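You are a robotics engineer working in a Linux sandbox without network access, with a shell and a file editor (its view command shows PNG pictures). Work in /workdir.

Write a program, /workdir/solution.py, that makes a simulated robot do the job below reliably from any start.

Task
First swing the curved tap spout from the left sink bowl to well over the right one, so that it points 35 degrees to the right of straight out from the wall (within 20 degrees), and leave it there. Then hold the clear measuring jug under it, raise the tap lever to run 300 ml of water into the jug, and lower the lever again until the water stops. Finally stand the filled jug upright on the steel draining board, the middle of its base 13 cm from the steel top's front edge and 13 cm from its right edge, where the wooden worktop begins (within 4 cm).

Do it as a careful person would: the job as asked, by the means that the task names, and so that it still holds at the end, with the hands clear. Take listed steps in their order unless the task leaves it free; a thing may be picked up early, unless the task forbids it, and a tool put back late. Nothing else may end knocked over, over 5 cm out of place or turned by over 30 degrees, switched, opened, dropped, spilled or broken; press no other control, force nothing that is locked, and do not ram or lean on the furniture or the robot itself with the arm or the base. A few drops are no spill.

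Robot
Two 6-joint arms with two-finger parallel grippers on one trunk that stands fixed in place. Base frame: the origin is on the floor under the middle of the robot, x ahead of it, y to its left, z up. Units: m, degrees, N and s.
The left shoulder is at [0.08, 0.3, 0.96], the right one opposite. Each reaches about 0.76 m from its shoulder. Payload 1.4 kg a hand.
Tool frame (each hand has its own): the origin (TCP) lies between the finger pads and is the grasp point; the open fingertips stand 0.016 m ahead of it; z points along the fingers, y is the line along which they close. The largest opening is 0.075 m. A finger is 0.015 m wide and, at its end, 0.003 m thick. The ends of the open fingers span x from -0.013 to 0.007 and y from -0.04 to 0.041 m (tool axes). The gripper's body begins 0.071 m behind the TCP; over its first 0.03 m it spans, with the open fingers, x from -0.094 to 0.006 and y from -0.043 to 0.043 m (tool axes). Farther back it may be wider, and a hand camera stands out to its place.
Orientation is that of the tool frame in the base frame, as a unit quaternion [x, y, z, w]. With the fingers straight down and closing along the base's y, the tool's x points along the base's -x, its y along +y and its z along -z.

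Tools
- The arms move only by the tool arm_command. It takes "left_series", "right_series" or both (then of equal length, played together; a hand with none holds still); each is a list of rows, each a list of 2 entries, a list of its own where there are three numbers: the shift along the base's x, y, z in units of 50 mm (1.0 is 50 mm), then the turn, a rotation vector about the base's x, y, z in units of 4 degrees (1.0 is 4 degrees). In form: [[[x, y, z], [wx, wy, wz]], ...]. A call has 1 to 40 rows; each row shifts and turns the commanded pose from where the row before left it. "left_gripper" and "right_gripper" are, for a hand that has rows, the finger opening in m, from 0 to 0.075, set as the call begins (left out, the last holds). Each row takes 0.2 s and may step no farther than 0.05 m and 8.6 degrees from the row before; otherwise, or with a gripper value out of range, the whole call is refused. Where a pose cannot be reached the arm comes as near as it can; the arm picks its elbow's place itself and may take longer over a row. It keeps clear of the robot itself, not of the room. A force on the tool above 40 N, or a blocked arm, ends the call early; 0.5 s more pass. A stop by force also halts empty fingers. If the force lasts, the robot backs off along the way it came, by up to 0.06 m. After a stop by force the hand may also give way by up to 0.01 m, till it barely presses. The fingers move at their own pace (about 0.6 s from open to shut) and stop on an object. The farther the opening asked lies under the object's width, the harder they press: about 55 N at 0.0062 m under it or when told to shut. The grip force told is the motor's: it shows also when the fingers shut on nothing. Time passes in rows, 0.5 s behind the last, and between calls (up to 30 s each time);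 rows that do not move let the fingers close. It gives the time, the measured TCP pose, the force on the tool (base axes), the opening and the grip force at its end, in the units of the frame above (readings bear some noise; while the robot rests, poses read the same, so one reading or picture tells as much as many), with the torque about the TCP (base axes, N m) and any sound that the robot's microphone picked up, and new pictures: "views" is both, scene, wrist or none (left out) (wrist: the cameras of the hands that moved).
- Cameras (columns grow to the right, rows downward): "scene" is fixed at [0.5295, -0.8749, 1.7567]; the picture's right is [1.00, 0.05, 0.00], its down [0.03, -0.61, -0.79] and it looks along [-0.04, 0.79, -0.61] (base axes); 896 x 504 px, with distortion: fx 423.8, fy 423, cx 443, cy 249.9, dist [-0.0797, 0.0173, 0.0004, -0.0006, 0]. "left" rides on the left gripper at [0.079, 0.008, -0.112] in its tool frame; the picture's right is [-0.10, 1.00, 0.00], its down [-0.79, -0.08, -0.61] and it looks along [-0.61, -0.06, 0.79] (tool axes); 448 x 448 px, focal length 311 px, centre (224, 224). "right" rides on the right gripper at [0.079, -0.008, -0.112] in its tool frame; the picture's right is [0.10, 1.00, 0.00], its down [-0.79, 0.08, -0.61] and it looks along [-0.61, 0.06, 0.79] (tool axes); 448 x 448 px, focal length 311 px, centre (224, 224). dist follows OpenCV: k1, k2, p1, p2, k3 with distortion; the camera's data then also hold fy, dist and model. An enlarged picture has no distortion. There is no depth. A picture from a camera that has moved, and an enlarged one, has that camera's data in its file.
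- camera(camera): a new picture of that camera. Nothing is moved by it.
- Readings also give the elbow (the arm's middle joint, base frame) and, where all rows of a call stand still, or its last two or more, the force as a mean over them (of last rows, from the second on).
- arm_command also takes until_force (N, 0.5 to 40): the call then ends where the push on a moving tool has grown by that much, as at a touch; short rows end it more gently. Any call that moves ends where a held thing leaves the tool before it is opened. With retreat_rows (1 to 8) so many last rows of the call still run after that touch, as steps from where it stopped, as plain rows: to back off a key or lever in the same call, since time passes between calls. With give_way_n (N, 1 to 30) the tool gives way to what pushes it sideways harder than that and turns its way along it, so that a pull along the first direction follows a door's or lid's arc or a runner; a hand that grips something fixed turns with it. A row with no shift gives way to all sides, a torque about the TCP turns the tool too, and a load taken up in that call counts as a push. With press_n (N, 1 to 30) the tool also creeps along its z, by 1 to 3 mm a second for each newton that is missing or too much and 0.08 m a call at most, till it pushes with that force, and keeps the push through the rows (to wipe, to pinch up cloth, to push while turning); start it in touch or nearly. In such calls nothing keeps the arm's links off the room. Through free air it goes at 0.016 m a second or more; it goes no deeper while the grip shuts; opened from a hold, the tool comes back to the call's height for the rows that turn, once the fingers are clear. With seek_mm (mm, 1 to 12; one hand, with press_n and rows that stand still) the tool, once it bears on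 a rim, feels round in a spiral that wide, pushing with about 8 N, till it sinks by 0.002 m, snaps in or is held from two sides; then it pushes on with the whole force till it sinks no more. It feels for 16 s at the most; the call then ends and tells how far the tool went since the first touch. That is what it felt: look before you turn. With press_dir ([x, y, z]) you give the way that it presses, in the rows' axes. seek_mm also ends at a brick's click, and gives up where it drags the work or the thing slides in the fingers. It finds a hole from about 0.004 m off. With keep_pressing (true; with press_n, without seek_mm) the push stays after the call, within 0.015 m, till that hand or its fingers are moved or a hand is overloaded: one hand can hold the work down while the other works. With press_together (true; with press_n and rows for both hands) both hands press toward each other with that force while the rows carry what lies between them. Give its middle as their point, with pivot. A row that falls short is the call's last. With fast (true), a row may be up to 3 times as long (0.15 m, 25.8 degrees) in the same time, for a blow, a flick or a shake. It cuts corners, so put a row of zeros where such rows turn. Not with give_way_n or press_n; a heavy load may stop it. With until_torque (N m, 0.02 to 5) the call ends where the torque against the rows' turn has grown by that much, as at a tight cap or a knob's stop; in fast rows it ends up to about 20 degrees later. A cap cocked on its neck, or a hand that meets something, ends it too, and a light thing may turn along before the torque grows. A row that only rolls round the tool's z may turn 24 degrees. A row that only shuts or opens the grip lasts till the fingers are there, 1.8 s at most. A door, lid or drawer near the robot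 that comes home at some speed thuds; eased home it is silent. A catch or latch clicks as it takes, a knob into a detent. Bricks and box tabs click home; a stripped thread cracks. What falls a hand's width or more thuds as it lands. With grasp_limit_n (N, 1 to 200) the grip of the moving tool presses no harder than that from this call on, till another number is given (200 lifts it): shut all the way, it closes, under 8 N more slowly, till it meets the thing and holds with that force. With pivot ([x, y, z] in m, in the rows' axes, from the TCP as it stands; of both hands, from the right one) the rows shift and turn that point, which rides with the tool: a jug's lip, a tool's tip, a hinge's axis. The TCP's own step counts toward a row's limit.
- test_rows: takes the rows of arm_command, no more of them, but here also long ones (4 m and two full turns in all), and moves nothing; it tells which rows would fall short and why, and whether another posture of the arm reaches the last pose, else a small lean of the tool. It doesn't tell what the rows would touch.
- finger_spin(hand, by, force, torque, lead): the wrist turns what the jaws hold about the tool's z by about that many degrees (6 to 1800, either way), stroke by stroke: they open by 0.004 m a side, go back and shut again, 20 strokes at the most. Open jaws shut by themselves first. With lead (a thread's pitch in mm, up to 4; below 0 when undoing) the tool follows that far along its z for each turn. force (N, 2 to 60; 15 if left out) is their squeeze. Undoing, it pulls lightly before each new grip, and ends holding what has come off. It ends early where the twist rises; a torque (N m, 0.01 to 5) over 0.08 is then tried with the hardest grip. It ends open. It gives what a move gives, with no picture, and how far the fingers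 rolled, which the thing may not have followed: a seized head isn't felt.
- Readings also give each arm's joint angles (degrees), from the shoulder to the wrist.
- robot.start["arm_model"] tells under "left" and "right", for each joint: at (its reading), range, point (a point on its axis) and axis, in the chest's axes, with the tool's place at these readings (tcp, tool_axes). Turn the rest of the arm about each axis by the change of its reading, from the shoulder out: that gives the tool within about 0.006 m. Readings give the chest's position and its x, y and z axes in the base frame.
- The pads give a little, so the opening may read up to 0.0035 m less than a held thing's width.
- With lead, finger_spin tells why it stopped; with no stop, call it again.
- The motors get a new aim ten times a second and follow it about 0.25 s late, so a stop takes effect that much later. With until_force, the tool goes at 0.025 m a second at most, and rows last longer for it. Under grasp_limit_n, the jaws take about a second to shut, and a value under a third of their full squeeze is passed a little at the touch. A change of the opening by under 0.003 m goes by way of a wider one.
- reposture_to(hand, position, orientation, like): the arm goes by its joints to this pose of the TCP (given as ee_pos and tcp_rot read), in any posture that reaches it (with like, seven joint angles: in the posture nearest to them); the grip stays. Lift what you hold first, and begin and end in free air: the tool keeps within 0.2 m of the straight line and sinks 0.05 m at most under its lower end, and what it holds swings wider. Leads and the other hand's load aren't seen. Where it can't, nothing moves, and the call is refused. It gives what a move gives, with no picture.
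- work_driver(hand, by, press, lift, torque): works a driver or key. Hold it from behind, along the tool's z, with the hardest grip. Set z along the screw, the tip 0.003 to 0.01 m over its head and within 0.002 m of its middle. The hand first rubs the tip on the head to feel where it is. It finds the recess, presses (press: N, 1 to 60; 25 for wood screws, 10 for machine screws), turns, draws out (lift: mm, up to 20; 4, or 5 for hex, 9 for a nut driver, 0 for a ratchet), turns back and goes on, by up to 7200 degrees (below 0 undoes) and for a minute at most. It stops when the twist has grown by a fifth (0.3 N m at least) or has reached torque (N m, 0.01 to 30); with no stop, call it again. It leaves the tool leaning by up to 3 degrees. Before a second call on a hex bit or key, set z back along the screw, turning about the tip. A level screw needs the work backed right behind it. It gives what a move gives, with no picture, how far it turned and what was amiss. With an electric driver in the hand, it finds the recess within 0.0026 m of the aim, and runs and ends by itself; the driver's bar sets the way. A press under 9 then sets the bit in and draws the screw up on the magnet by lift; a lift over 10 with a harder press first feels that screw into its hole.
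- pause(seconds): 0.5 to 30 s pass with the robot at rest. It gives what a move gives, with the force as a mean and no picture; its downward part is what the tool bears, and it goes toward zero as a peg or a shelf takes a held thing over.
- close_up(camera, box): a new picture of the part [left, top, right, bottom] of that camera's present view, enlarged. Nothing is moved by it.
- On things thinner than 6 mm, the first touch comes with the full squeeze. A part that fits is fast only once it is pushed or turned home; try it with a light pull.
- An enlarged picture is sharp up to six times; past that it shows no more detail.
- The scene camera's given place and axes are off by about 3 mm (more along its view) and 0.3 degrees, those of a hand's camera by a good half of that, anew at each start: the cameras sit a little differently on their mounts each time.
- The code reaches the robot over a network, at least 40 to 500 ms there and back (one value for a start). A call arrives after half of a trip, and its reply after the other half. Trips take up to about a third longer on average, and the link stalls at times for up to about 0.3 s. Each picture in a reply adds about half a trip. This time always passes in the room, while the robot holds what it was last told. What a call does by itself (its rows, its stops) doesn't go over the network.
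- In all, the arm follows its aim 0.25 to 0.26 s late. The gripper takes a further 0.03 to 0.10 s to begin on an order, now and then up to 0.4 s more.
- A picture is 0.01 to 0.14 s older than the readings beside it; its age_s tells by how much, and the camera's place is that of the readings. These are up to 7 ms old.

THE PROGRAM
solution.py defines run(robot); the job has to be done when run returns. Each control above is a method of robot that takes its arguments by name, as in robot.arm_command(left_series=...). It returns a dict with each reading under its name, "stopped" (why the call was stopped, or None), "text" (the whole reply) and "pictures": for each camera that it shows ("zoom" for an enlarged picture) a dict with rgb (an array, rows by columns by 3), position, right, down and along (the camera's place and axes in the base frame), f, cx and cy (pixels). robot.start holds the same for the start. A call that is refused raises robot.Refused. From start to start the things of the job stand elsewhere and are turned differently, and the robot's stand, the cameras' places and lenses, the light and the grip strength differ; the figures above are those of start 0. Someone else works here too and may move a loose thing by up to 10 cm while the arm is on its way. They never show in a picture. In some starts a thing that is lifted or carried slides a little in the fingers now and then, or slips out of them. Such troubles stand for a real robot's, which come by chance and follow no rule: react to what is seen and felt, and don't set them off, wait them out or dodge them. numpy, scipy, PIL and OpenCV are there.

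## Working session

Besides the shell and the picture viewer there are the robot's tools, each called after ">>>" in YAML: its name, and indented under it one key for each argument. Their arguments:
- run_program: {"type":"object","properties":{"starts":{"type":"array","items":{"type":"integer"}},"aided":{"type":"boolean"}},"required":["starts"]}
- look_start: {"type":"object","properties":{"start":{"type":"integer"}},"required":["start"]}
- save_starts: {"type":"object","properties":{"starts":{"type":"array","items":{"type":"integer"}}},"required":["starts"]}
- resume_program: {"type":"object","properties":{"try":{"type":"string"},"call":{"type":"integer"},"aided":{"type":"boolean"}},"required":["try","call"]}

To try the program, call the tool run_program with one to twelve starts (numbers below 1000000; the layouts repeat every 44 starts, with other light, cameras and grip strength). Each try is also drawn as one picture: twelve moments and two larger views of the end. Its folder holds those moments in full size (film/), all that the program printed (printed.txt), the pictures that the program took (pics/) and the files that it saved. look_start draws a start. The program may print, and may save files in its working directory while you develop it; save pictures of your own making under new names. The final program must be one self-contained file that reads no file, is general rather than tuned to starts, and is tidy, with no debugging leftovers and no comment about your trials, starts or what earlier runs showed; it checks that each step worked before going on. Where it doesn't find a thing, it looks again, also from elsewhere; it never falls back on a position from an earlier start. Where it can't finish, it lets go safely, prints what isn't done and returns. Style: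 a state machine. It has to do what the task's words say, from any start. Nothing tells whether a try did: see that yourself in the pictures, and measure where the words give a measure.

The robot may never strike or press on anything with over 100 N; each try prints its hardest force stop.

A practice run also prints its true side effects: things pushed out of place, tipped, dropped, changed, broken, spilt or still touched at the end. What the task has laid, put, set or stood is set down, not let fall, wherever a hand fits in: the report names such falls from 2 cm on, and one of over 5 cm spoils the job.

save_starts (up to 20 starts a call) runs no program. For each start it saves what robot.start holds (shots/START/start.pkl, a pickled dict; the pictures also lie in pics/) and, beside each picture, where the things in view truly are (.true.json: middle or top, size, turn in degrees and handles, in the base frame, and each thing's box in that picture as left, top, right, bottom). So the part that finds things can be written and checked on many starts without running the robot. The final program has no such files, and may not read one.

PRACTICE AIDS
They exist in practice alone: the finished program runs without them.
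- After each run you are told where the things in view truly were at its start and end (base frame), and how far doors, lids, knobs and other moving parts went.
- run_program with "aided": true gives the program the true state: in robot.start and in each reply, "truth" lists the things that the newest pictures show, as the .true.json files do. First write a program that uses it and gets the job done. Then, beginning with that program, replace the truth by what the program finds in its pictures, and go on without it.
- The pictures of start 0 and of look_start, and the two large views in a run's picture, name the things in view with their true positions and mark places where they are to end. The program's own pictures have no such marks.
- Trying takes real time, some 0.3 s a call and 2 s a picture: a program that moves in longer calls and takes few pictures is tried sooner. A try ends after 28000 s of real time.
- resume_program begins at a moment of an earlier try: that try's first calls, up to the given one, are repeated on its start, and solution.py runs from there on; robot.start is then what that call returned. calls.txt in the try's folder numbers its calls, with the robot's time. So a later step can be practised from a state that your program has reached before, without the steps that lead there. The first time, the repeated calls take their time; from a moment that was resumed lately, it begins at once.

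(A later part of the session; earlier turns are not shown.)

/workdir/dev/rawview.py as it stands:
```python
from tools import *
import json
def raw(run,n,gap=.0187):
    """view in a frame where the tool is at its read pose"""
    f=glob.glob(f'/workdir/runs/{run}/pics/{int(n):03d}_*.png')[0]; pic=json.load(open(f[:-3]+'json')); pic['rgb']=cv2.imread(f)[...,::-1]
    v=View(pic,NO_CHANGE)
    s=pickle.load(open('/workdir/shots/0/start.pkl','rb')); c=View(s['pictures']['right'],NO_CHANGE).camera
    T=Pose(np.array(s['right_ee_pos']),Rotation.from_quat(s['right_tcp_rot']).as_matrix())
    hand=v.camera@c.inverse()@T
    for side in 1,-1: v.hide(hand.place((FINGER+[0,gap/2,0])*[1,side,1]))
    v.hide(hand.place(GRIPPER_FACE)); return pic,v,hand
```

```bash
cd /workdir && cat src/30_vision.py
```

```text
# ---------------------------------------------------------------- fitting outlines to pictures

SUB = 5  # points on each piece of an outline


class View:
    """A picture with its camera (axes: right, down, along); pixel centres lie at whole numbers."""

    def __init__(self, picture, correction):
        axes = np.c_[picture["right"], picture["down"], picture["along"]]
        self.camera = correction @ Pose(np.array(picture["position"], float), Rotation.from_matrix(axes).as_matrix())
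        self.focal = np.array([picture["f"], picture.get("fy", picture["f"])])
        self.centre = np.array([picture["cx"], picture["cy"]]) - 0.5
        self.distortion = picture.get("dist")
        self.tone = cv2.GaussianBlur(np.sqrt(picture["rgb"].astype(np.float32) + 8), (0, 0), 0.6)
        self.size = np.array(self.tone.shape[1::-1])
        self.hidden = np.zeros(self.tone.shape[:2], np.uint8)

    def pixels(self, points):
        seen = (points - self.camera.p) @ self.camera.R
        flat = seen[..., :2] / np.maximum(seen[..., 2:], 1e-3)
        if self.distortion is not None:
            k1, k2, p1, p2, k3 = self.distortion
            r = np.minimum((flat * flat).sum(-1, keepdims=True), 2.0)
            flat = flat * (1 + r * (k1 + r * (k2 + r * k3)) + 2 * (flat @ [p2, p1])[..., None]) + r * [p2, p1]
        return flat * self.focal + self.centre

    def shows(self, pixels):
        inside = np.all((pixels >= 1) & (pixels <= self.size - 2), -1)
        return inside & (sample(self.hidden, pixels, cv2.INTER_NEAREST) == 0)

    def near(self, pieces, margin):
        """Which pieces lie in the picture or within a margin (pixels) of it."""
        middle = self.pixels(pieces[:, SUB // 2])
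        return np.all((middle > -margin) & (middle < self.size + margin), 1)

    def box(self, points):
        """A square part of the picture that holds the points, as far as they are in it."""
        pixels = np.clip(self.pixels(points), 0, self.size)
        side = int(np.clip(np.ptp(pixels, axis=0).max(), 75, self.size.min()))
        corner = np.clip((pixels.min(0) + pixels.max(0) - side) / 2, 0, self.size - side).astype(int)
        return [*corner.tolist(), *(corner + side).tolist()]

    def hide(self, corners):
        hull = cv2.convexHull(self.pixels(corners).astype(np.int32))
        cv2.fillConvexPoly(self.hidden, hull, 1)
        cv2.polylines(self.hidden, [hull], True, 1, int(self.focal[0] / 45))


def sample(image, pixels, method=cv2.INTER_LINEAR):
    return cv2.remap(image, np.ascontiguousarray(pixels, np.float32), None, method, borderMode=cv2.BORDER_REPLICATE)


def split(line, count):
    """Cuts a polyline into that many pieces of SUB points each."""
    line = np.asarray(line, float)
    along = np.r_[0, np.cumsum(np.linalg.norm(np.diff(line, axis=0), axis=1))]
    at = (np.arange(count * SUB) + 0.5) / (count * SUB) * along[-1]
    return np.stack([np.interp(at, along, line[:, k]) for k in range(3)], -1).reshape(count, SUB, 3)


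def normals(pieces):
    along = np.gradient(pieces, axis=-2)
    along /= np.linalg.norm(along, axis=-1, keepdims=True) + 1e-9
    return along[..., ::-1] * [-1, 1]


def edge_profiles(view, pieces, reach, sigma):
    """The strength of edges and thin lines across each piece, from -reach to reach pixels; zero where hidden."""
    steps = np.arange(-reach - 4, reach + 5)
    at = pieces[:, :, None] + steps[:, None] * normals(pieces)[:, :, None]
    tone = sample(view.tone, at.reshape(-1, len(steps), 2)).reshape(len(pieces), SUB, len(steps), 3).mean(1)
    tone -= tone.mean(1, keepdims=True)
    slope, curve = (gaussian_filter1d(tone, sigma, axis=1, order=order, truncate=5) for order in (1, 2))
    edge = np.sqrt((slope**2 + 1.5 * (sigma * curve) ** 2).mean(-1))
    seen = view.shows(at[:, SUB // 2])
    if not seen.any():
        return np.zeros((len(pieces), 2 * reach + 1))
    edge /= edge + 2.5 * np.percentile(edge[seen], 30) + gaussian_filter1d(edge, 4 * sigma, axis=1) + 1e-6
    return np.where(seen, edge - np.median(edge[seen]), 0)[:, 4:-4]


def fit(view, outline_at, start, spread, reaches, expected=None, sigma=1.0, tries=800):
    """The parameters x at which the pieces outline_at(x) lie best on the picture's edges, and how well they do.

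    They are expected within about spread of expected. Each round takes the pieces' shifts as linear in x
    and narrows a random search from its reach (pixels) down to a fraction of a pixel."""
    random = np.random.default_rng(0)
    x, spread, middle = np.array(start, float), np.array(spread, float), SUB // 2
    expected = x if expected is None else np.array(expected, float)
    for reach in reaches:
        pieces = outline_at(x)
        across = normals(pieces)[:, middle]
        moved = np.stack([outline_at(x + change) - pieces for change in np.diag(spread / 100)])
        shift = 100 * (moved[:, :, middle] * across).sum(-1)
        edges = edge_profiles(view, pieces, reach, sigma)
        seen = edges.any(1) & (np.abs(shift).max(0) < 1000)
        if seen.sum() < 8:
            return x, 0.0
        edges, shift = edges[seen], shift[:, seen]
        stiffness, rows = shift @ shift.T * len(x) / len(edges), np.arange(len(edges)) * (2 * reach + 2)
        best = np.zeros((1, len(x)))
        for width in np.geomspace(0.7 * reach, 0.25, 12):
            table = edges
            if width > 1.5:
                table = gaussian_filter1d(maximum_filter1d(edges, 2 * int(width / 3) + 1), width / 6 + 0.3)
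            table = np.c_[table, table[:, -1]]
            table[:, [0, -2, -1]] = np.median(table)
            jump = np.linalg.cholesky(np.linalg.inv(np.eye(len(x)) + stiffness / width**2))
            parents = best[random.integers(len(best), size=tries)]
            trial = np.r_[best, parents + random.standard_normal(parents.shape) @ jump.T]
            part, whole = np.modf(np.clip(trial @ shift + reach, 0, 2 * reach))
            index = whole.astype(int) + rows
            gain = (table.flat[index] * (1 - part) + table.flat[index + 1] * part).sum(1)
            order = np.argsort(0.125 * ((trial + (x - expected) / spread) ** 2).sum(1) - gain)
            best = trial[order[:max(3, int(tries / 25 * min(1, width / 3)))]]
        x = x + best[0] * spread
    pieces = outline_at(x)
    shown = view.shows(pieces)[:, middle].sum()
    return x, edge_profiles(view, pieces, 12, sigma)[:, 12].sum() / max(shown, 0.25 * len(pieces))


def agreement(view, candidates, blur):
    """How well each candidate's pieces (given by their two ends) run along the edges that lie near them."""
    gx, gy = (cv2.Sobel(view.tone, cv2.CV_32F, dx, 1 - dx) for dx in (1, 0))
    field = np.dstack([(gx * gx - gy * gy).sum(-1), (2 * gx * gy).sum(-1), (gx * gx + gy * gy).sum(-1)])
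    field = cv2.GaussianBlur(field, (0, 0), 1.0)
    energy = field[..., 2]
    scale = energy + 4 * np.percentile(energy, 30) + 0.5 * cv2.GaussianBlur(energy, (0, 0), 5) + 1e-6
    field = cv2.GaussianBlur(field[..., :2] * ((view.hidden == 0) / scale)[..., None], (0, 0), blur)
    scores = []
    for some in np.array_split(candidates, len(candidates) // 500 + 1):
        ends = view.pixels(some)
        along, middles = ends[..., 1, :] - ends[..., 0, :], ends.mean(-2)
        dx, dy = along[..., 0], along[..., 1]
        found = sample(field, middles) * (view.shows(middles) / (dx * dx + dy * dy + 1e-9))[..., None]
        scores.append((found[..., 0] * (dy * dy - dx * dx) - found[..., 1] * 2 * dx * dy).mean(-1))
    return np.concatenate(scores)


def search(view, pieces, about, spread, seed=0, tries=3000):
    """A coarse shift and turn (6 numbers, within about spread) that lays the pieces along the picture's edges."""
    random = np.random.default_rng(seed)
    ends = random.permutation(pieces[view.near(pieces, 40)])[:160, [0, -1]].reshape(-1, 3) - about
    best = np.zeros((1, 6))
    for width, blur in (1.2, 9.0), (0.5, 6.0), (0.2, 4.0), (0.08, 2.5), (0.04, 1.5):
        trial = best[random.integers(len(best), size=tries)] + width * random.standard_normal((tries, 6))
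        turns = Rotation.from_rotvec(np.radians(trial[:, 3:] * spread[3:])).as_matrix()
        moved = ends @ turns.transpose(0, 2, 1) + about + trial[:, None, :3] * spread[:3]
        score = agreement(view, moved.reshape(tries, -1, 2, 3), blur)
        best = trial[np.argsort(0.005 * score.max() * (trial**2).sum(1) - score)[:tries // 100]]
    return best[0] * spread


def fit_shape(view, shape, place, start, spread, reaches, expected=None):
    """The parameters x at which shape(eye), put at the pose place(x), lies best on the edges, and how well it does."""
    def pieces_at(x):
        pose = place(x)
        return pose.place(shape(pose.inverse().place(view.camera.p)))

    keep = view.near(pieces_at(np.array(start, float)), 20)
    if keep.sum() < 8:
        return start, 0.0
    return fit(view, lambda x: view.pixels(pieces_at(x)[keep]), start, spread, reaches, expected)


def fit_rigid(view, shape, pose, about, spread, reaches=(8, 4), start=np.zeros(6)):
    """The pose near the given one that fits the shape best, and the quality. It turns about a point of the shape."""
    x, quality = fit_shape(view, shape, lambda x: pose @ nudge(x, about), start, spread, reaches, np.zeros(6))
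    return pose @ nudge(x, about), quality


def nudge(x, about):
    """The motion that turns by x[3:6] about a point and shifts by x[:3]."""
    return Pose(x[:3], np.eye(3)).turned(x[3:6], about + x[:3])


# ---------------------------------------------------------------- shapes of the things

def tube(centre, u, w, eye, taper=0.0):
    """The two outlines, seen from the eye, of a tube along centre whose cross-sections have the half axes u and w."""
    u, w, sight = np.broadcast_to(u, centre.shape), np.broadcast_to(w, centre.shape), eye - centre
    axis = np.cross(u, w)
    axis = axis / np.linalg.norm(axis, axis=1, keepdims=True)
    a, b = (sight * u).sum(1) / (u * u).sum(1), (sight * w).sum(1) / (w * w).sum(1)
    width = 1 + taper * (sight * axis).sum(1) / np.linalg.norm(u, axis=1)
    facing, half = np.arctan2(b, a), np.arccos(np.clip(width / np.hypot(a, b), -1, 1))
    return [centre + np.cos(at)[:, None] * u + np.sin(at)[:, None] * w for at in (facing + half, facing - half)]


def ring(radius, z, first=0.0, last=360.0):
    at = np.radians(np.linspace(first, last, 73))
    return np.c_[radius * np.cos(at), radius * np.sin(at), 0 * at + z]


def rounded_box(x0, x1, y0, y1, radius, z):
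    x0, x1, y0, y1 = x0 + radius, x1 - radius, y0 + radius, y1 - radius
    corners = [(x1, y1), (x0, y1), (x0, y0), (x1, y0)]
    line = np.concatenate([ring(radius, z, 90 * k, 90 * k + 90) + [x, y, 0] for k, (x, y) in enumerate(corners)])
    return np.r_[line, line[:1]]


# The sink unit, in its own frame: the base's axes, with the origin on the floor under the tap.
AHEAD, LEFT = np.eye(3)[:2]
BOARD_Z = 0.897
STEEL_FRONT, STEEL_RIGHT = -0.485, -0.678
SPOUT_REACH = 0.149
LEVER_PIVOT = np.array([0.0, 0.0585, 0.96])
COUNTER = np.concatenate([
    split(rounded_box(-0.3585, 0.0326, -0.3325, -0.0155, 0.089, BOARD_Z), 40),
    split(rounded_box(-0.3623, 0.0223, 0.0198, 0.345, 0.089, BOARD_Z), 40),
    split([[-0.474, -1.0, 0.9], [-0.474, 0.7, 0.9]], 40),
    split([[0.1584, -1.0, 0.9017], [0.1584, 0.7, 0.9017]], 40),
    split([[-0.47, -0.6804, 0.9], [0.14, -0.6804, 0.9]], 20)])
WALL = np.concatenate([
    *(split([[0.16, y, 0.92], [0.16, y, 1.5]], 14) for y in 0.1311 * np.arange(-8, 6) - 0.0202),
    split([[0.1572, -0.68, 1.1866], [0.1572, 0.7, 1.1866]], 50),
    split([[0.1568, -1.0, 1.531], [0.1568, 0.7, 1.531]], 30)])


def spout_shape(eye, angle):
    """The swan neck, swung that many degrees to the right."""
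    out, bend = -heading(angle), np.radians(np.r_[0, np.linspace(0, 180, 19), 180])
    across = np.outer(np.sin(bend), UP) - np.outer(np.cos(bend), out)
    centre = SPOUT_REACH / 2 * (out + across) + 1.1754 * UP
    centre[[0, -1], 2] = 1.0, 1.1524
    facing = azimuth_of(eye - SPOUT_REACH * out)
    mouth = ring(0.0106, 1.1524, facing - 80, facing + 80) + SPOUT_REACH * out
    lines = tube(centre, 0.0106 * across, 0.0106 * np.cross(UP, out), eye)
    return np.concatenate([*(split(line, 28) for line in lines), split(mouth, 3)])


def mixer_shape(eye):
    """The tap's body, its side barrel and the shut lever."""
    facing, rising = azimuth_of(eye), azimuth_of((eye - LEVER_PIVOT)[[0, 2]])
    body = tube(np.outer([0.91, 0.99], UP), 0.0204 * AHEAD, 0.0204 * LEFT, eye)
    barrel = tube(np.outer([0.025, 0.0763], LEFT) + 0.96 * UP, 0.0185 * UP, 0.0185 * AHEAD, eye)
    lever = tube(np.outer([0.025, 0.0756], UP) + LEVER_PIVOT, 0.0038 * AHEAD, 0.0038 * LEFT, eye)
    seams = [ring(0.0185, y, rising - 75, rising + 75)[:, [0, 2, 1]] + 0.96 * UP for y in (0.0515, 0.0763)]
    top = ring(0.0204, 0.99, facing - 80, facing + 80)
    return np.concatenate([split(line, 4) for line in (*body, *barrel, *lever, *seams, top)])


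def kitchen_shape(eye):
    riser = tube(np.outer([1.0, 1.17], UP), 0.0106 * AHEAD, 0.0106 * LEFT, eye)
    return np.concatenate([COUNTER, WALL, mixer_shape(eye), *(split(line, 10) for line in riser)])


# The jug, in its own frame: the origin in the middle of its base, x toward the handle.
JUG_HEIGHT, JUG_RADIUS, JUG_TAPER = 0.1445, 0.0505, 0.0625
JUG_FLOOR, JUG_WALL = 0.0047, 0.0018
MARKS = np.array([0.0216, 0.0376, 0.0532, 0.068, 0.082, 0.0957, 0.1087, 0.121])  # one for each 125 ml
HANDLE_MIDDLE = np.array([0.096, 0.0, 0.097])
HANDLE_BEND = ring(0.0172, 0, 0, 90)[:, [0, 2, 1]] + [0.0798, 0, 0.1157]
HANDLE_LINE = split([[0.0937, 0, 0.0423], *HANDLE_BEND, [0.06, 0, 0.132]], 14)
RIM = ring(1.0, 0.0) * (0.0595 + 0.0122 * np.exp(-((np.linspace(-180, 180, 73) / 17) ** 2)))[:, None] + JUG_HEIGHT * UP
LIP = split(RIM[30:43], 8)
JUG_BOUNDS = np.r_[ring(0.06, -0.01), ring(0.11, 0.04), ring(0.11, 0.15)]
SCALE = np.concatenate([split(ring(JUG_RADIUS + JUG_TAPER * z, z, -113, -95 if k % 2 else -102), 1)
                        for k, z in enumerate(MARKS)])


def wall_shape(eye):
    heights = np.linspace(0.008, 0.135, 8)[:, None]
    radii = JUG_RADIUS + JUG_TAPER * heights
    return np.concatenate([split(line, 14) for line in tube(heights * UP, radii * AHEAD, radii * LEFT, eye, JUG_TAPER)])


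def handle_shape(eye):
    """An oval bar that leaves the wall under the rim, bends down and ends free in a round tip."""
    centre, half_axes = HANDLE_LINE.reshape(-1, 3), np.array([0.006, 0.011, 0.0114])
    across = np.cross(LEFT, np.gradient(centre, axis=0))
    across /= np.linalg.norm(across, axis=1, keepdims=True)
    sight = (eye - centre[0]) / half_axes
    sideways, arc = np.cross(sight, UP), np.linspace(0, np.pi, 19)
    axes = [axis / np.linalg.norm(axis) for axis in (sideways, np.cross(sight, sideways))]
    tip = centre[0] + np.c_[np.cos(arc), np.sin(arc)] @ axes * half_axes
    lines = tube(centre, half_axes[0] * across, half_axes[1] * LEFT, eye)
    return np.concatenate([*(line.reshape(-1, SUB, 3) for line in lines), split(tip, 6)])


def beaker_shape(eye, volume, rim=ring(0.0595, JUG_HEIGHT)):
    """The standing jug without its handle: with the water's edge or, if empty, the ring on which it stands."""
    level, facing = level_of(volume), azimuth_of(eye)
    inside = ring(JUG_RADIUS - JUG_WALL + JUG_TAPER * level, level) if volume else ring(0.04, 0.0)
    base = ring(0.0507, 0.0026, facing - 90, facing + 90) if volume else ring(0.0507, 0.0026)
    return np.r_[split(rim, 48), split(base, 24), split(inside, 32), wall_shape(eye)]


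def jug_shape(eye, volume):
    return np.r_[beaker_shape(eye, volume, RIM), handle_shape(eye), SCALE]


def held_shape(eye, wet):
    """The jug as the hand that holds it sees it. Water hides the far side of the base and fills the floor's corner."""
    floor = ring(0.049 if wet else 0.048, 0.0059, -75, 75)
    base = split(ring(0.0507, 0.0026, -75, 75), 16) if wet else split(ring(0.0507, 0.0026), 36)
    return np.r_[base, split(floor, 16), split(RIM, 48), wall_shape(eye), handle_shape(eye), SCALE]


def water_edges(levels, ups):
    """The edges, as pairs of points, of water at those levels on the jug's axis; ups are given in the jug's frame."""
    out, levels = ring(1.0, 0.0)[::2], levels[:, None]
    slope = -ups @ out.T / ups[:, 2:]
    radius = (JUG_RADIUS - JUG_WALL + JUG_TAPER * levels) / (1 - JUG_TAPER * slope)
    edge = out * radius[..., None] + (levels + slope * radius)[..., None] * UP
    return np.stack([edge[:, :-1], edge[:, 1:]], 2)


def level_of(volume):
    return np.interp(volume, 125.0 * np.arange(len(MARKS) + 1), np.r_[JUG_FLOOR, MARKS])


# ---------------------------------------------------------------- finding the things

NO_CHANGE = Pose(np.zeros(3), np.eye(3))


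def best_of(findings):
    return max(findings, key=lambda finding: finding[1])


def grid(xs, ys, zs):
    return np.stack(np.meshgrid(xs, ys, zs), -1).reshape(-1, 3)


def find_sink(view):
    """The pose of the sink unit as the scene camera sees it, and the quality of the fit."""
    places = grid(np.arange(0.55, 1.0, 0.01), np.arange(-0.6, 0.7, 0.01), 0.0)
    score = agreement(view, COUNTER[::2, [0, -1]] + places[:, None, None], 1.5)
    warmth = np.clip(5 * (view.tone[..., 0] - view.tone[..., 2]) / view.tone.mean(-1), 0, 1)
    for wooden, ys in (1, np.linspace(-0.76, -0.7, 4)), (-1, np.linspace(-0.66, -0.52, 4)):
        patch = grid(np.linspace(-0.42, 0.1, 6), ys, 0.9)
        score += 0.3 * wooden * sample(warmth, view.pixels(patch + places[:, None])).mean(-1)
    spread = np.array([0.015, 0.015, 0.003, 0.25, 0.25, 0.25])
    sink = upright(places[np.argmax(score)], 0)
    return fit_rigid(view, lambda eye: np.r_[COUNTER, WALL], sink, view.camera.p - sink.p, spread, (10, 4, 3))


def find_kitchen(view, hand, shift, turn, searches):
    """Where a hand's camera sees the kitchen, and the quality. The hand may be off by about shift and turn."""
    spread, pieces = np.repeat([shift, turn], 3), kitchen_shape(view.camera.p)
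    starts = [np.zeros(6), *(search(view, pieces, hand, spread, seed) for seed in range(searches))]
    return best_of(fit_rigid(view, kitchen_shape, NO_CHANGE, hand, spread, (12, 4), start) for start in starts)


def find_spout(view):
    """The spout's angle, how much higher it seems to be than it is, and the quality of the fit."""
    eye, angles, rises = view.camera.p, np.arange(-70.0, 71.0), np.linspace(-0.036, 0.036, 25)
    outlines = [spout_shape(eye, angle)[:, [0, -1]] for angle in angles]
    score = agreement(view, np.array([outline + rise * UP for rise, outline in product(rises, outlines)]), 2.5)
    rise, angle = list(product(rises, angles))[np.argmax(score)]
    x, quality = fit(view, lambda x: view.pixels(spout_shape(eye, x[3]) + x[:3]),
                     [0, 0, rise, angle], [0.001, 0.001, 0.001, 4.0], (12, 6), [0, 0, 0, angle])
    return x[3], rise, quality


def fit_seat(view, gripped, seat, volume):
    """How the jug has moved from the pose at which it was to be gripped, and the quality of the fit.

    The pads keep the handle in their plane, where it can slide and tip; it can also turn a little about itself."""
    def place(x):
        return gripped @ nudge(x, HANDLE_MIDDLE)

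    def shape(eye):
        return held_shape(eye, volume > 0)

    def fit_near(start):
        spread = np.array([0.0015, 0.0005, 0.002, 0.4, 1.2, 1.5])
        return fit_shape(view, shape, place, start, spread, (14, 5), start * [1, 0, 1, 0, 1, 0.5])

    slides, outlines = [], []
    for tip, twist in product(np.arange(4, min(-60 - seat[4], 0), -1.5), (-4, 0, 4)):
        tipped = seat + [0.0003 * max(tip, -15), 0, 0, np.radians(tip) * twist / 2, tip, twist]
        jug = place(tipped)
        outline = shape(jug.inverse().place(view.camera.p))[:, [0, -1]]
        if volume:
            outline = np.r_[outline, water_edges(level_of([volume]), jug.R[2:])[0]]
        for shift in grid((-0.002, 0, 0.002), 0, np.arange(-0.026, 0.007, 0.0015)):
            slides.append(tipped + np.r_[shift, 0, 0, 0])
            outlines.append(jug.place(outline) + gripped.R @ shift)
    slides, score = np.array(slides), agreement(view, np.array(outlines), 0.007 * view.focal[0])
    fits = [fit_near(seat)]
    for _ in range(12):
        start = slides[np.argmax(score)]
        score[(np.abs(slides - start) < [1, 1, 0.004, 9, 4, 9]).all(1)] = -1
        slid, quality = fit_near(start)
        fits.append((slid, quality - 0.01))
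    return best_of(fits)


def find_volume(view, jug, least, most):
    """The water (ml) in a held jug, sought between least and most, and how clearly its surface shows."""
    best, blur = np.array([(least + most) / 2, 0.0, 0.0]), 2.5  # the volume and the surface's two slopes
    coarse = np.arange(least, most, 4.0) - best[0], np.linspace(-0.05, 0.05, 7)
    fine = np.arange(-6, 7), np.linspace(-0.016, 0.016, 9)
    for volumes, slopes in coarse, fine:
        trials = best + grid(volumes, slopes, slopes)
        edges = jug.place(water_edges(level_of(trials[:, 0]), jug.R[2] + trials[:, [1, 2, 0]] * [1, 1, 0]))
        near, far = agreement(view, edges[:, np.r_[:8, 28:36]], blur), agreement(view, edges[:, 10:26], 1.3 * blur)
        from_above = view.camera.p[2] > edges[..., 2].mean((1, 2))
        clearness = np.where(from_above, 0.5 * (near + far), near)
        pick = np.argmax(clearness - 15 * (trials[:, 1:] ** 2).sum(1))
        best, blur = trials[pick], 1.0
    return best[0], clearness[pick]


def fit_standing(view, shape, volume, jug, reaches):
    play = np.array([0.004, 0.004, 0.0015, 0.5, 0.5, 2.0])
    return fit_rigid(view, lambda eye: shape(eye, volume), jug, 0 * UP, play, reaches)


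def find_beaker(view, xs, ys, volume):
    """Where in that area the jug most likely stands, whichever way it is turned."""
    places = grid(np.arange(*xs, 0.005), np.arange(*ys, 0.005), BOARD_Z)
    starts = [np.array([np.mean(xs), np.mean(ys), BOARD_Z])]
    eye = view.camera.p - starts[0]
    outlines = beaker_shape(eye, volume)[::2, [0, -1]] + places[:, None, None]
    score = agreement(view, outlines, 0.003 * view.focal[0] / np.linalg.norm(eye))
    for _ in range(3):
        starts.append(places[np.argmax(score)])
        score[np.linalg.norm(places - starts[-1], axis=1) < 0.015] = -1
    return best_of(fit_standing(view, beaker_shape, volume, upright(start, 0), (14,)) for start in starts)[0]


def find_jug(view, beaker, last_seen, volume):
    """The pose of the jug, which stands about where the beaker does or as it was last seen, and the quality."""
    beaker, _ = fit_standing(view, beaker_shape, volume, beaker, (20, 8))
    jugs = [beaker @ upright(0 * UP, azimuth) for azimuth in range(360)]
    eyes = [jug.inverse().place(view.camera.p) for jug in jugs]
    turned = [jug.place(np.r_[handle_shape(eye), LIP, SCALE][:, [0, -1]]) for jug, eye in zip(jugs, eyes)]
    score = agreement(view, np.array(turned), 2.0)
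    peaks = np.argsort(-score * (score == maximum_filter1d(score, 15, mode="wrap")))[:4]
    starts = [jugs[azimuth] for azimuth in {*peaks, round(azimuth_of(last_seen.R[:, 0])) % 360}]
    fits = [fit_standing(view, jug_shape, volume, jug, (8, 4)) for jug in starts]
    unmoved, quality = fit_standing(view, jug_shape, volume, last_seen, (16, 5))
    return best_of([*fits, (unmoved, quality + 0.01)])
```

```bash
cd /workdir && ls runs | tail -15; ls runs/062_start289; cat runs/062_start289/calls.txt | cut -c1-220 | sed -n 70,110p; cat t77.py; cat t66.py
```

```text
061_start276
061_start277
061_start278
061_start279
062_start280
062_start281
062_start282
062_start283
062_start284
062_start285
062_start286
062_start287
062_start288
062_start289
062_start290
calls.txt
film
film.png
pics
printed.txt
solution.py
70 137.2 s arm_command
71 142.5 s arm_command
72 144.4 s arm_command
73 149.9 s arm_command
74 151.5 s arm_command
75 157.0 s arm_command
76 159.0 s arm_command
77 159.0 s camera
78 159.4 s close_up
79 163.9 s arm_command
80 163.9 s close_up
81 167.3 s arm_command
82 167.3 s camera
83 167.8 s close_up
84 169.8 s arm_command
85 169.8 s camera
86 170.2 s close_up
87 174.0 s arm_command
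88 174.1 s camera
89 174.4 s close_up
90 178.4 s arm_command
91 178.4 s camera
92 178.8 s close_up
93 181.9 s arm_command
94 182.0 s camera
95 182.3 s close_up
import sys; sys.path.insert(0,'dev')
from rawview import *
S=np.array([1e3,1e3,1e3,1,1,1]); ims=[]; run=sys.argv[1]; seat=np.array([-.0045,0,0,0,0,0])
for n in sys.argv[2:]:
    pic,v,hand=raw(run,n); g=hand@HANDLE_GRIP.inverse(); x,q=fit_seat(v,g,seat,0); print(n,round(q,2),(x*S).round(),hand.p.round(3),round(np.degrees(np.arcsin(-hand.R[2,2]))))
    if q>.1: seat=x
    a=draw(pic,gain=2.2); b=draw(pic,outline(v,lambda e:held_shape(e,False),g@nudge(x,HANDLE_MIDDLE)),gain=2.2); cv2.putText(a,str(n),(3,325),0,.5,(0,255,255),1); ims.append(np.vstack([a[:330],b[:330]]))
cv2.imwrite('v/a.png',np.hstack(ims))
import sys,glob,cv2,numpy as np,os
r=sys.argv[1]; ims=[]
for n in sys.argv[2:]:
    f=glob.glob(f'runs/{r}/pics/{int(n):03d}_*.png')[0]
    im=cv2.resize(cv2.imread(f),(320,320),interpolation=cv2.INTER_AREA); im=(255*(im/255)**.7).astype(np.uint8); cv2.putText(im,n,(3,315),0,.5,(0,255,255),1); ims.append(im)
while len(ims)%4: ims.append(0*ims[0])
cv2.imwrite('v/a.png',np.vstack([np.hstack(ims[i:i+4]) for i in range(0,len(ims),4)]))
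```

```bash
cd /workdir && cat runs/062_start289/calls.txt | tr '\n' ';' | sed 's/arm_command/A/g; s/camera/C/g; s/close_up/Z/g'; echo; ls runs/062_start289/pics | grep png | tr '\n' ' '; echo; cat dev/wrapper.py; cat dev/harness.py; cat dev/weak.py; cat dev/rawview.py; cat seats.py; cat t44.py
```

```text
1 0.1 s C;2 4.0 s A;3 4.0 s C;4 10.0 s A;5 10.1 s C;6 16.3 s A;7 16.4 s C;8 19.0 s A;9 19.0 s C;10 21.6 s A;11 22.9 s A;12 30.6 s A;13 32.0 s A;14 34.9 s A;15 37.1 s A;16 37.2 s C;17 39.4 s A;18 39.5 s Z;19 43.7 s A;20 43.8 s C;21 44.1 s Z;22 49.2 s A;23 49.3 s C;24 49.6 s Z;25 51.6 s A;26 53.5 s A;27 55.0 s A;28 56.7 s A;29 63.2 s A;30 65.3 s A;31 66.7 s A;32 71.2 s A;33 74.2 s A;34 74.2 s C;35 74.5 s Z;36 78.8 s A;37 78.9 s C;38 79.2 s Z;39 81.2 s A;40 83.2 s A;41 84.8 s A;42 86.5 s A;43 91.4 s A;44 93.3 s A;45 94.8 s A;46 97.9 s A;47 100.1 s A;48 100.2 s C;49 100.5 s Z;50 103.4 s A;51 103.5 s C;52 103.8 s Z;53 106.6 s A;54 106.6 s C;55 107.0 s Z;56 109.4 s A;57 109.5 s C;58 109.8 s Z;59 116.0 s A;60 118.0 s A;61 118.0 s C;62 123.0 s A;63 123.1 s C;64 124.7 s C;65 129.7 s A;66 129.8 s C;67 133.0 s A;68 134.4 s A;69 135.8 s A;70 137.2 s A;71 142.5 s A;72 144.4 s A;73 149.9 s A;74 151.5 s A;75 157.0 s A;76 159.0 s A;77 159.0 s C;78 159.4 s Z;79 163.9 s A;80 163.9 s Z;81 167.3 s A;82 167.3 s C;83 167.8 s Z;84 169.8 s A;85 169.8 s C;86 170.2 s Z;87 174.0 s A;88 174.1 s C;89 174.4 s Z;90 178.4 s A;91 178.4 s C;92 178.8 s Z;93 181.9 s A;94 182.0 s C;95 182.3 s Z;
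000_left.png 000_right.png 000_scene.png 001_scene.png 003_left.png 006_right.png 009_left.png 011_left.png 021_left.png 023_zoom.png 026_right.png 027_zoom.png 030_right.png 031_zoom.png 044_right.png 045_zoom.png 048_right.png 049_zoom.png 062_right.png 063_zoom.png 066_right.png 067_zoom.png 069_right.png 070_zoom.png 073_right.png 074_zoom.png 078_right.png 081_right.png 082_right.png 085_right.png 099_right.png 100_zoom.png 102_zoom.png 104_right.png 106_zoom.png 108_right.png 109_zoom.png 111_right.png 112_zoom.png 115_right.png 116_zoom.png 118_right.png 119_zoom.png 
import sys; sys.path.insert(0,'/workdir/dev')
from harness import run
import os; os.environ['OMP_NUM_THREADS']='1'; os.environ['OPENBLAS_NUM_THREADS']='1'
import sys,pickle,time,traceback
sys.path.insert(0,'/workdir')
import numpy as np, job
from job import *
cv2.setNumThreads(1); np.set_printoptions(suppress=True,linewidth=200)
def where(depth=2):
    fr=sys._getframe(depth); names=[]
    while fr and fr.f_code.co_name!='run':
        if fr.f_code.co_name not in('call','follow','trace','move','<lambda>','<module>','<genexpr>','wrapped'): names.append(fr.f_code.co_name)
        fr=fr.f_back
    return '/'.join(names[::-1])
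class Proxy:
    """logs every call; hides the truth from the program"""
    limit=420
    def __init__(s,robot):
        s.r=robot; s.start=robot.start; s.Refused=robot.Refused; s.f=open('log.txt','w'); s.n=0; s.truth={}; s.job=None; s.kept=[]; s.note(robot.start); s.t0=time.time(); s.read={}
    def log(s,*a): print(*a,file=s.f,flush=True)
    def note(s,r):
        for t in r.get('truth',[]) or []: s.truth[t['name']]=t
    def tr(s):
        T=s.truth
        if 'measuring jug' not in T or 'tap spout' not in T: return ''
        j=T['measuring jug']; o=np.array(T['tap spout']['pivot']); p=np.array(j['centre'])-o-0.0135*heading(j['yaw'])
        return f"TRUE jug {p[:2].round(3)} yaw {j.get('yaw')} tilt {j.get('tilt')} foot {j.get('foot_top_z',[0])[0]} "+' '.join(f"{k[4:]} {v.get('now')}" for k,v in T.items() if k.startswith('tap'))
    def __getattr__(s,name):
        def call(**k):
            if s.n>s.limit or time.time()-s.t0>2400: s.log('HARNESS LIMIT'); raise SystemExit('harness limit')
            try: r=getattr(s.r,name)(**k)
            except s.Refused as e: s.log('REFUSED',name,e); raise
            s.n+=1; s.note(r); tag=where(); J=s.job
            if 'left_ee_pos' in r: s.read={a:b for a,b in r.items() if a.startswith(('left_','right_'))}
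            if name=='arm_command':
                for h in('left','right'):
                    if h+'_series' in k:
                        arm=[a for a in(J.tap_arm,J.jug_arm) if a.side==h][0]; aim=chain(arm.told)[0].shifted(MOUNT[h])
                        for sh,tu in k[h+'_series']: aim=Pose(aim.p+0.05*np.array(sh),rotation(4*np.array(tu))@aim.R)
                        P=Pose(np.array(r[h+'_ee_pos']),Rotation.from_quat(r[h+'_tcp_rot']).as_matrix()); K=arm.pose_at(joints_for(P.shifted(-MOUNT[h])))
                        extra={a:b for a,b in r.items() if not a.startswith(('left_','right_','chest')) and 'allow a turn' not in a and a not in('text','pictures','truth','t','stopped','stops so far')}
                        s.log(f"#{s.n} t={r['t']:.1f} {tag} {h[0]} at={np.round(K.p,3)} err={np.round((P.p-aim.p)*1000).astype(int)} dq={np.round(joints_for(P.shifted(-MOUNT[h]))-joints_for(aim.shifted(-MOUNT[h])),1)[1:5]} F={r[h+'_wrist_force']} gap={r[h+'_finger_gap']}",r['stopped'] or '',extra or '')
            else:
                s.log(f"#{s.n} {tag} {name}",s.tr() if 'pictures' in r and r['pictures'] else '')
                for cam,pic in (r.get('pictures') or {}).items():
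                    pic=dict(pic); pic['png']=cv2.imencode('.png',pic.pop('rgb'))[1]
                    st={a.side:(a.mount,a.offsets) for a in(getattr(J,'tap_arm',None),getattr(J,'jug_arm',None)) if a}
                    s.kept.append(dict(tag=tag,cam=k.get('camera'),zoom=cam=='zoom',pic=pic,truth=dict(s.truth),read=s.read,n=s.n,arms=st,held=J.held if J.seat is not None else None,seat=J.seat,jug=getattr(J,'jug',None),volume=getattr(J,'volume',None),to_sink=getattr(J,'to_sink',None)))
            return r
        return call
def run(robot,cls=Job):
    p=Proxy(robot); j=p.job=cls(p); j.note=lambda *a:p.log('     >',*a)
    try: j.run()
    except Exception: p.log(traceback.format_exc()); print(traceback.format_exc()[-300:])
    finally: pickle.dump(p.kept,open('kept.pkl','wb')); p.log('real',round(time.time()-p.t0),'cpu',round(time.process_time()))
# practice only: weakens the grip on purpose until the jug tips, to exercise the recovery paths
from harness import *
import harness
MODES={2:('fill',90),7:('fill',200),3:('stand',0),8:('carried',0),14:('lever',0),18:('carried',0),5:('stand',0),11:('lifted',0)}
class Weak(Job):
    done=False
    def weaken(s):
        arm=s.jug_arm; s.done=True; s.note('FAULT',s.mode); P=s.link.robot
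        s.link.call('camera',camera='right'); t0=P.truth['measuring jug']['tilt']
        for f in 5,4,3.2,2.6,2.1,1.7,1.4,1.1:
            arm.set_grip(0.0,max(1,f*s.weight)); arm.set_grip(0.0); s.link.call('camera',camera='right')
            t=P.truth['measuring jug']['tilt']; s.note('weak',round(f*s.weight,1),t)
            if t>t0+18: break
    def fill(s):
        if not s.done and s.mode[0]=='fill' and s.dosed>s.mode[1]-20: s.weaken()
        return Job.fill(s)
    def grip_lever(s):
        if not s.done and s.mode[0]=='lever': s.weaken()
        return Job.grip_lever(s)
    def stand_jug(s):
        if not s.done and s.mode[0]=='stand': s.weaken()
        return Job.stand_jug(s)
    def carry(s,jug,step=0.02,within=None,via=None):
        super().carry(jug,step,within,via); caller=sys._getframe(1).f_code.co_name
        if not s.done and (s.mode[0],caller) in (('carried','stand_jug'),('lifted','take_jug')): s.weaken()
def run(robot):
    import json
    c=[t['centre'] for t in robot.start['truth'] if t['name']=='measuring jug'][0]
    def centre(n):
        T=json.load(open(f'/workdir/shots/{n}/pics/000_scene.true.json')); T=T if isinstance(T,list) else T['things']
        return np.array([t['centre'] for t in T if t['name']=='measuring jug'][0])
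    Weak.mode=MODES[min(MODES,key=lambda n:np.linalg.norm(centre(n)-c))]; print('fault',Weak.mode); harness.run(robot,Weak)
from tools import *
import json
def raw(run,n,gap=.0187):
    """view in a frame where the tool is at its read pose"""
    f=glob.glob(f'/workdir/runs/{run}/pics/{int(n):03d}_*.png')[0]; pic=json.load(open(f[:-3]+'json')); pic['rgb']=cv2.imread(f)[...,::-1]
    v=View(pic,NO_CHANGE)
    s=pickle.load(open('/workdir/shots/0/start.pkl','rb')); c=View(s['pictures']['right'],NO_CHANGE).camera
    T=Pose(np.array(s['right_ee_pos']),Rotation.from_quat(s['right_tcp_rot']).as_matrix())
    hand=v.camera@c.inverse()@T
    for side in 1,-1: v.hide(hand.place((FINGER+[0,gap/2,0])*[1,side,1]))
    v.hide(hand.place(GRIPPER_FACE)); return pic,v,hand
# seat history per run: z/tip at each look
import re,sys,glob
for f in sorted(sum((glob.glob(f'runs/{a}*/log.txt') for a in sys.argv[1:]),[])):
    o=[]; tag=''; last=None; big=False
    for l in open(f):
        m=re.match(r'#(\d+) (?:t=\S+ )?(\S+)',l)
        if m: tag=m[2][:4]; zoom='close_up' in l
        m=re.search(r'> seat (\S+) \[([^]]*)\]',l)
        if m and not zoom:
            x=list(map(float,m[2].split())); s=x[2]+2*x[4]
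            if last is None or abs(s-last)>5 or float(m[1])<.11 or tag=='take': o.append(f"{tag} {x[2]:.0f}/{x[4]:.0f}"+(f'(q{m[1]})' if float(m[1])<.11 else ''))
            big|=s<-15; last=s
    if big: print(f[5:-8],' '.join(o))
# true seat of the held jug over time (tilt assumed away from handle)
import sys; sys.path.insert(0,'dev')
from tools import *
def true_seat(k):
    a=arm_of(k,'right'); j=k['truth']['measuring jug']; G=a.pose@HANDLE_GRIP.inverse(); best=None
    for sg in 1,-1:
        R=rotation(j['yaw']*UP)@rotation([0,-sg*j['tilt'],0]); c=np.array(j['centre'])-tap_of(k)
        J=Pose(c-R@[0.0135,0,0.0722],R); off=G.inverse()@J
        s=np.r_[1000*(off.place(HANDLE_MIDDLE)-HANDLE_MIDDLE),turn_between(NO_CHANGE,off)]
        if best is None or (j['tilt']<5 and abs(s[4]-k['seat'][4])<abs(best[4]-k['seat'][4])): best=s
    return best
if __name__=='__main__':
  for run in sys.argv[1:]:
    print(run)
    for k in kept(run):
        if k['held'] is not None and k['cam']=='right' and not k['zoom'] and 'measuring jug' in k['truth']:
            print(k['n'],k['tag'][:22].ljust(22),'true',true_seat(k).round(),'had',(k['seat']*[1e3,1e3,1e3,1,1,1]).round(),k['read']['right_finger_gap'],k['truth']['measuring jug']['tilt'])
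```

View /workdir/runs/062_start289/film.png

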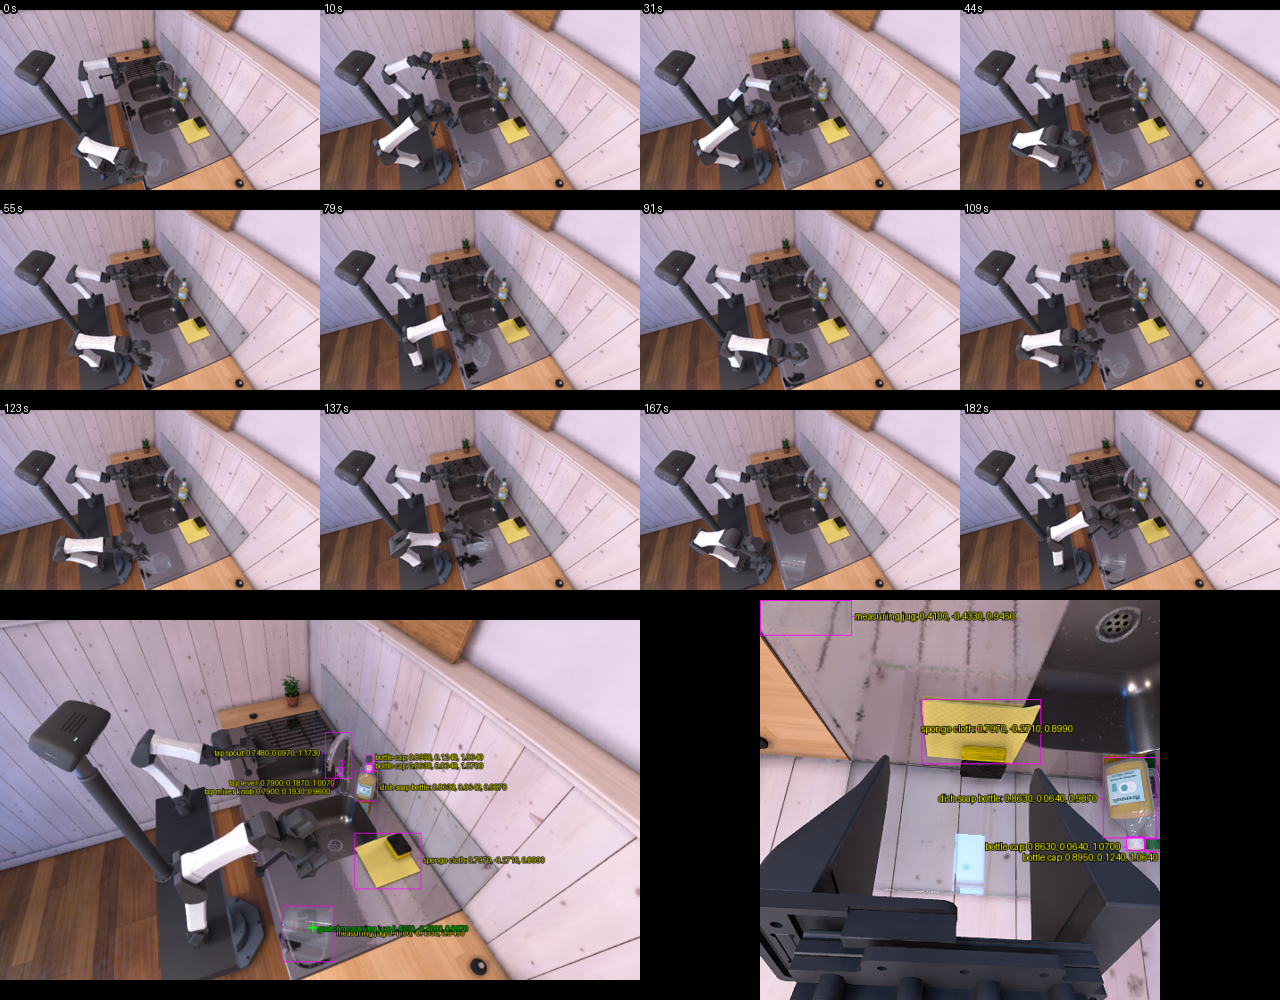

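```bash
cd /workdir && cat > solution.py <<'E'
def run(robot):
    r=robot.start
    print({k:v for k,v in r.items() if k.startswith('right_')})
    r=robot.camera(camera='right')
    print([t for t in r['truth'] if 'jug' in t['name']])
    r=robot.close_up(camera='scene',box=[200,150,560,500])
    r=robot.pause(seconds=1)
    print({k:v for k,v in r.items() if k.startswith('right_')})
E
```

```text
(no output)
```

>>> resume_program:
  try: "062_start289"
  call: 65
  aided: true

```text
start 289: the program ran to its end; ended at 132 s after 3 calls; force stops 0; side effects: jug tipped; jug is still touched; picture: runs/063_start289/film.png
truly, at the start (base frame, m): tap spout middle [0.753, 0.164, 1.173], turned to -45.0 degrees (shut 35.0, open -45.0); measuring jug middle [0.417, -0.443, 0.969], turned -11.0 degrees; steel draining board top [0.515, -0.37, 0.897], turned -90.0 degrees; power button middle [0.331, -0.564, 0.79], slid to -0.0 (shut 0.0, open 0.002)
truly, at the end (base frame, m): tap spout middle [0.748, 0.097, 1.173], turned to 35.9 degrees (shut 35.0, open -45.0); measuring jug middle [0.469, -0.334, 0.988], turned 149.0 degrees; steel draining board top [0.515, -0.37, 0.897], turned -90.0 degrees; tap lever middle [0.79, 0.187, 1.007], turned to 0.0 degrees (shut 0.0, open 32.0); tap mixer knob middle [0.79, 0.193, 0.96], turned to 0.0 degrees (shut 0.0, open 60.0); sponge cloth middle [0.797, -0.271, 0.899]; bottle cap middle [0.863, 0.064, 1.07], turned -43.0 degrees; scouring sponge middle [0.857, -0.247, 0.924]; bottle cap middle [0.895, 0.124, 1.064], turned -52.0 degrees; dish soap bottle middle [0.863, 0.064, 0.987], turned -43.0 degrees
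truly, parts that move: tap spout turns from 35 (shut) to -45 (open) degrees: -45 at the start, -45 to 35.9 on the way, 35.9 at the end; power button slides from 0 (shut) to 2 (open) mm: -0 at the start, -0 to -0 on the way, -0 at the end; tap lever turns from 0 (shut) to 32 (open) degrees: 0 at the start, 0 to 0 on the way, 0 at the end; tap mixer knob turns from 0 (shut) to 60 (open) degrees: 0 at the start, 0 to 0 on the way, 0 at the end
{'right_ee_pos': [0.4905, -0.3416, 1.0857], 'right_tcp_rot': [0.18, 0.689, -0.196, 0.675], 'right_wrist_force': [-2.4, -1.5, -4.1], 'right_wrist_torque': [0.0, -0.06, 0.06], 'right_finger_gap': 0.0215, 'right_finger_force': 58.0, 'right_joint angles': [8.7, -8.3, 0.0, 132.5, -33.3, 129.4, -0.9], 'right_elbow': [0.042, -0.3031, 1.2203]}
[{'name': 'measuring jug', 'centre': [0.469, -0.334, 0.988], 'size': [0.173, 0.12, 0.145], 'yaw': 149.0, 'tilt': 64, 'foot_top_z': [0.878, 1.099], 'handles': [[0.445, -0.319, 1.064]]}]
{'right_ee_pos': [0.4907, -0.3413, 1.0857], 'right_tcp_rot': [0.179, 0.689, -0.195, 0.675], 'right_wrist_force': [-1.8, -0.8, -1.2], 'right_mean force': [-2.36, -1.07, -1.92], 'right_wrist_torque': [0.06, 0.02, 0.0], 'right_finger_gap': 0.0214, 'right_finger_force': 57.8, 'right_joint angles': [8.7, -8.3, 0.0, 132.5, -33.3, 129.4, -0.9], 'right_elbow': [0.042, -0.3031, 1.2203]}
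```

```bash
cd /workdir && cp dev/final_061.py solution.py; ls runs/063_start289/pics | grep png; python3 - <<'E'
import cv2,glob,numpy as np
fs=sorted(glob.glob('runs/063_start289/pics/*.png'))
ims=[cv2.resize(cv2.imread(f),(640,640),interpolation=cv2.INTER_CUBIC) for f in fs[-2:]]
cv2.imwrite('v/a.png',np.hstack([(255*(i/255)**.75).astype(np.uint8) for i in ims]))
E
```

```text
086_right.png
087_zoom.png
```

View /workdir/v/a.png

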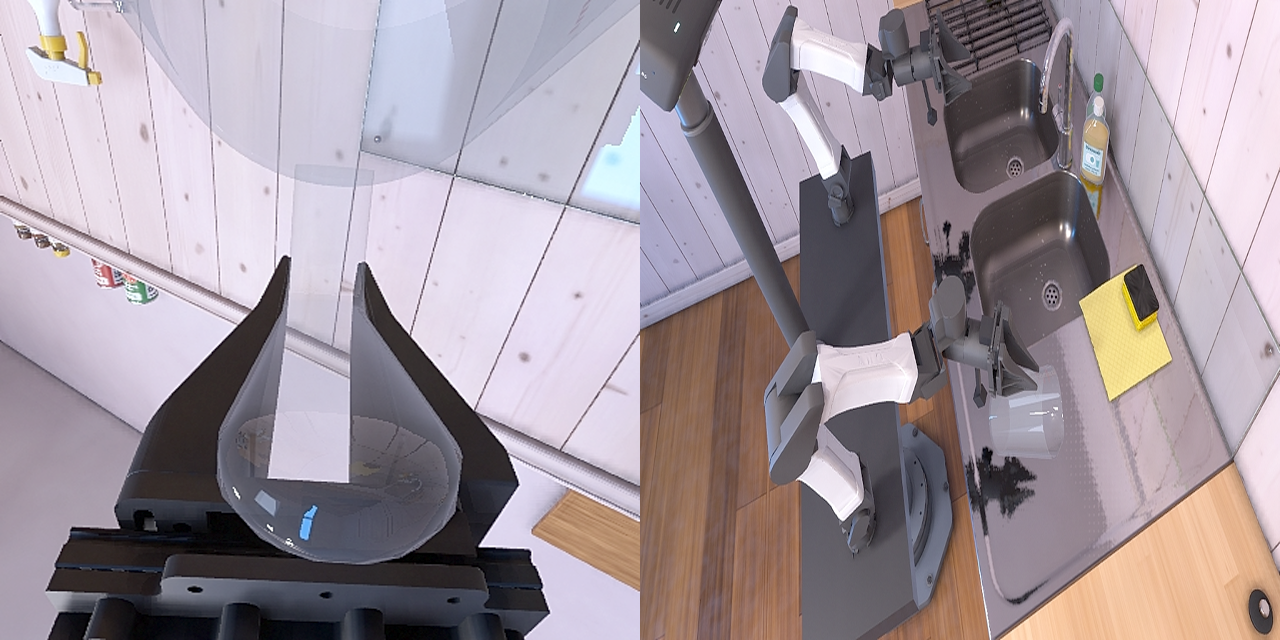

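```bash
cd /workdir && cat > solution.py <<'E'
import numpy as np
from scipy.spatial.transform import Rotation
def show(robot,r,tag):
    p=robot.camera(camera='right'); j=[t for t in p['truth'] if 'jug' in t['name']][0]
    R=Rotation.from_quat(r['right_tcp_rot']).as_matrix()
    print(tag,r['t'],'dip',round(np.degrees(np.arcsin(-R[2,2]))),r['right_ee_pos'],'gap',r['right_finger_gap'],r['right_finger_force'],'tilt',j['tilt'],j['centre'],r['stopped'])
def run(robot):
    r=robot.pause(seconds=1); show(robot,r,'start')
    y=Rotation.from_quat(r['right_tcp_rot']).as_matrix()[:,1]
    for i in range(5):
        r=robot.arm_command(right_series=[[[0,0,0.05],(-y*0.5).tolist()]]*3); show(robot,r,'up')
    r=robot.pause(seconds=8); show(robot,r,'pause')
E
```

```text
(no output)
```

>>> resume_program:
  try: "062_start289"
  call: 65
  aided: true

```text
start 289: the program ran to its end; ended at 147 s after 14 calls; force stops 0; side effects: jug tipped; jug is still touched; picture: runs/064_start289/film.png
truly, at the start (base frame, m): tap spout middle [0.753, 0.164, 1.173], turned to -45.0 degrees (shut 35.0, open -45.0); measuring jug middle [0.417, -0.443, 0.969], turned -11.0 degrees; steel draining board top [0.515, -0.37, 0.897], turned -90.0 degrees; power button middle [0.331, -0.564, 0.79], slid to -0.0 (shut 0.0, open 0.002)
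truly, at the end (base frame, m): tap spout middle [0.748, 0.097, 1.173], turned to 35.9 degrees (shut 35.0, open -45.0); measuring jug middle [0.512, -0.355, 1.026], turned 150.0 degrees; steel draining board top [0.515, -0.37, 0.897], turned -90.0 degrees; tap lever middle [0.79, 0.187, 1.007], turned to 0.0 degrees (shut 0.0, open 32.0); tap mixer knob middle [0.79, 0.193, 0.96], turned to 0.0 degrees (shut 0.0, open 60.0); sponge cloth middle [0.797, -0.271, 0.899]; bottle cap middle [0.863, 0.064, 1.07], turned -43.0 degrees; bottle cap middle [0.895, 0.124, 1.064], turned -52.0 degrees; scouring sponge middle [0.857, -0.247, 0.924]; dish soap bottle middle [0.863, 0.064, 0.987], turned -43.0 degrees
truly, parts that move: tap spout turns from 35 (shut) to -45 (open) degrees: -45 at the start, -45 to 35.9 on the way, 35.9 at the end; power button slides from 0 (shut) to 2 (open) mm: -0 at the start, -0 to -0 on the way, -0 at the end; tap lever turns from 0 (shut) to 32 (open) degrees: 0 at the start, 0 to 0 on the way, 0 at the end; tap mixer knob turns from 0 (shut) to 60 (open) degrees: 0 at the start, 0 to 0 on the way, 0 at the end
start 131.3 dip 1 [0.4907, -0.3413, 1.0857] gap 0.0214 58.2 tilt 64 [0.469, -0.334, 0.988] None
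up 132.7 dip -6 [0.4935, -0.3414, 1.0997] gap 0.0214 58.6 tilt 58 [0.482, -0.339, 1.001] None
up 134.0 dip -12 [0.4941, -0.3418, 1.1068] gap 0.0214 58.1 tilt 52 [0.491, -0.344, 1.008] None
up 135.3 dip -18 [0.4957, -0.3419, 1.1138] gap 0.0214 58.4 tilt 46 [0.502, -0.348, 1.016] None
up 136.5 dip -23 [0.4959, -0.3404, 1.1195] gap 0.0214 58.3 tilt 40 [0.511, -0.352, 1.022] None
up 137.8 dip -24 [0.4965, -0.3426, 1.1224] gap 0.0214 57.7 tilt 39 [0.512, -0.355, 1.026] None
pause 146.5 dip -24 [0.4965, -0.3428, 1.1225] gap 0.0214 57.9 tilt 39 [0.512, -0.355, 1.026] None
```

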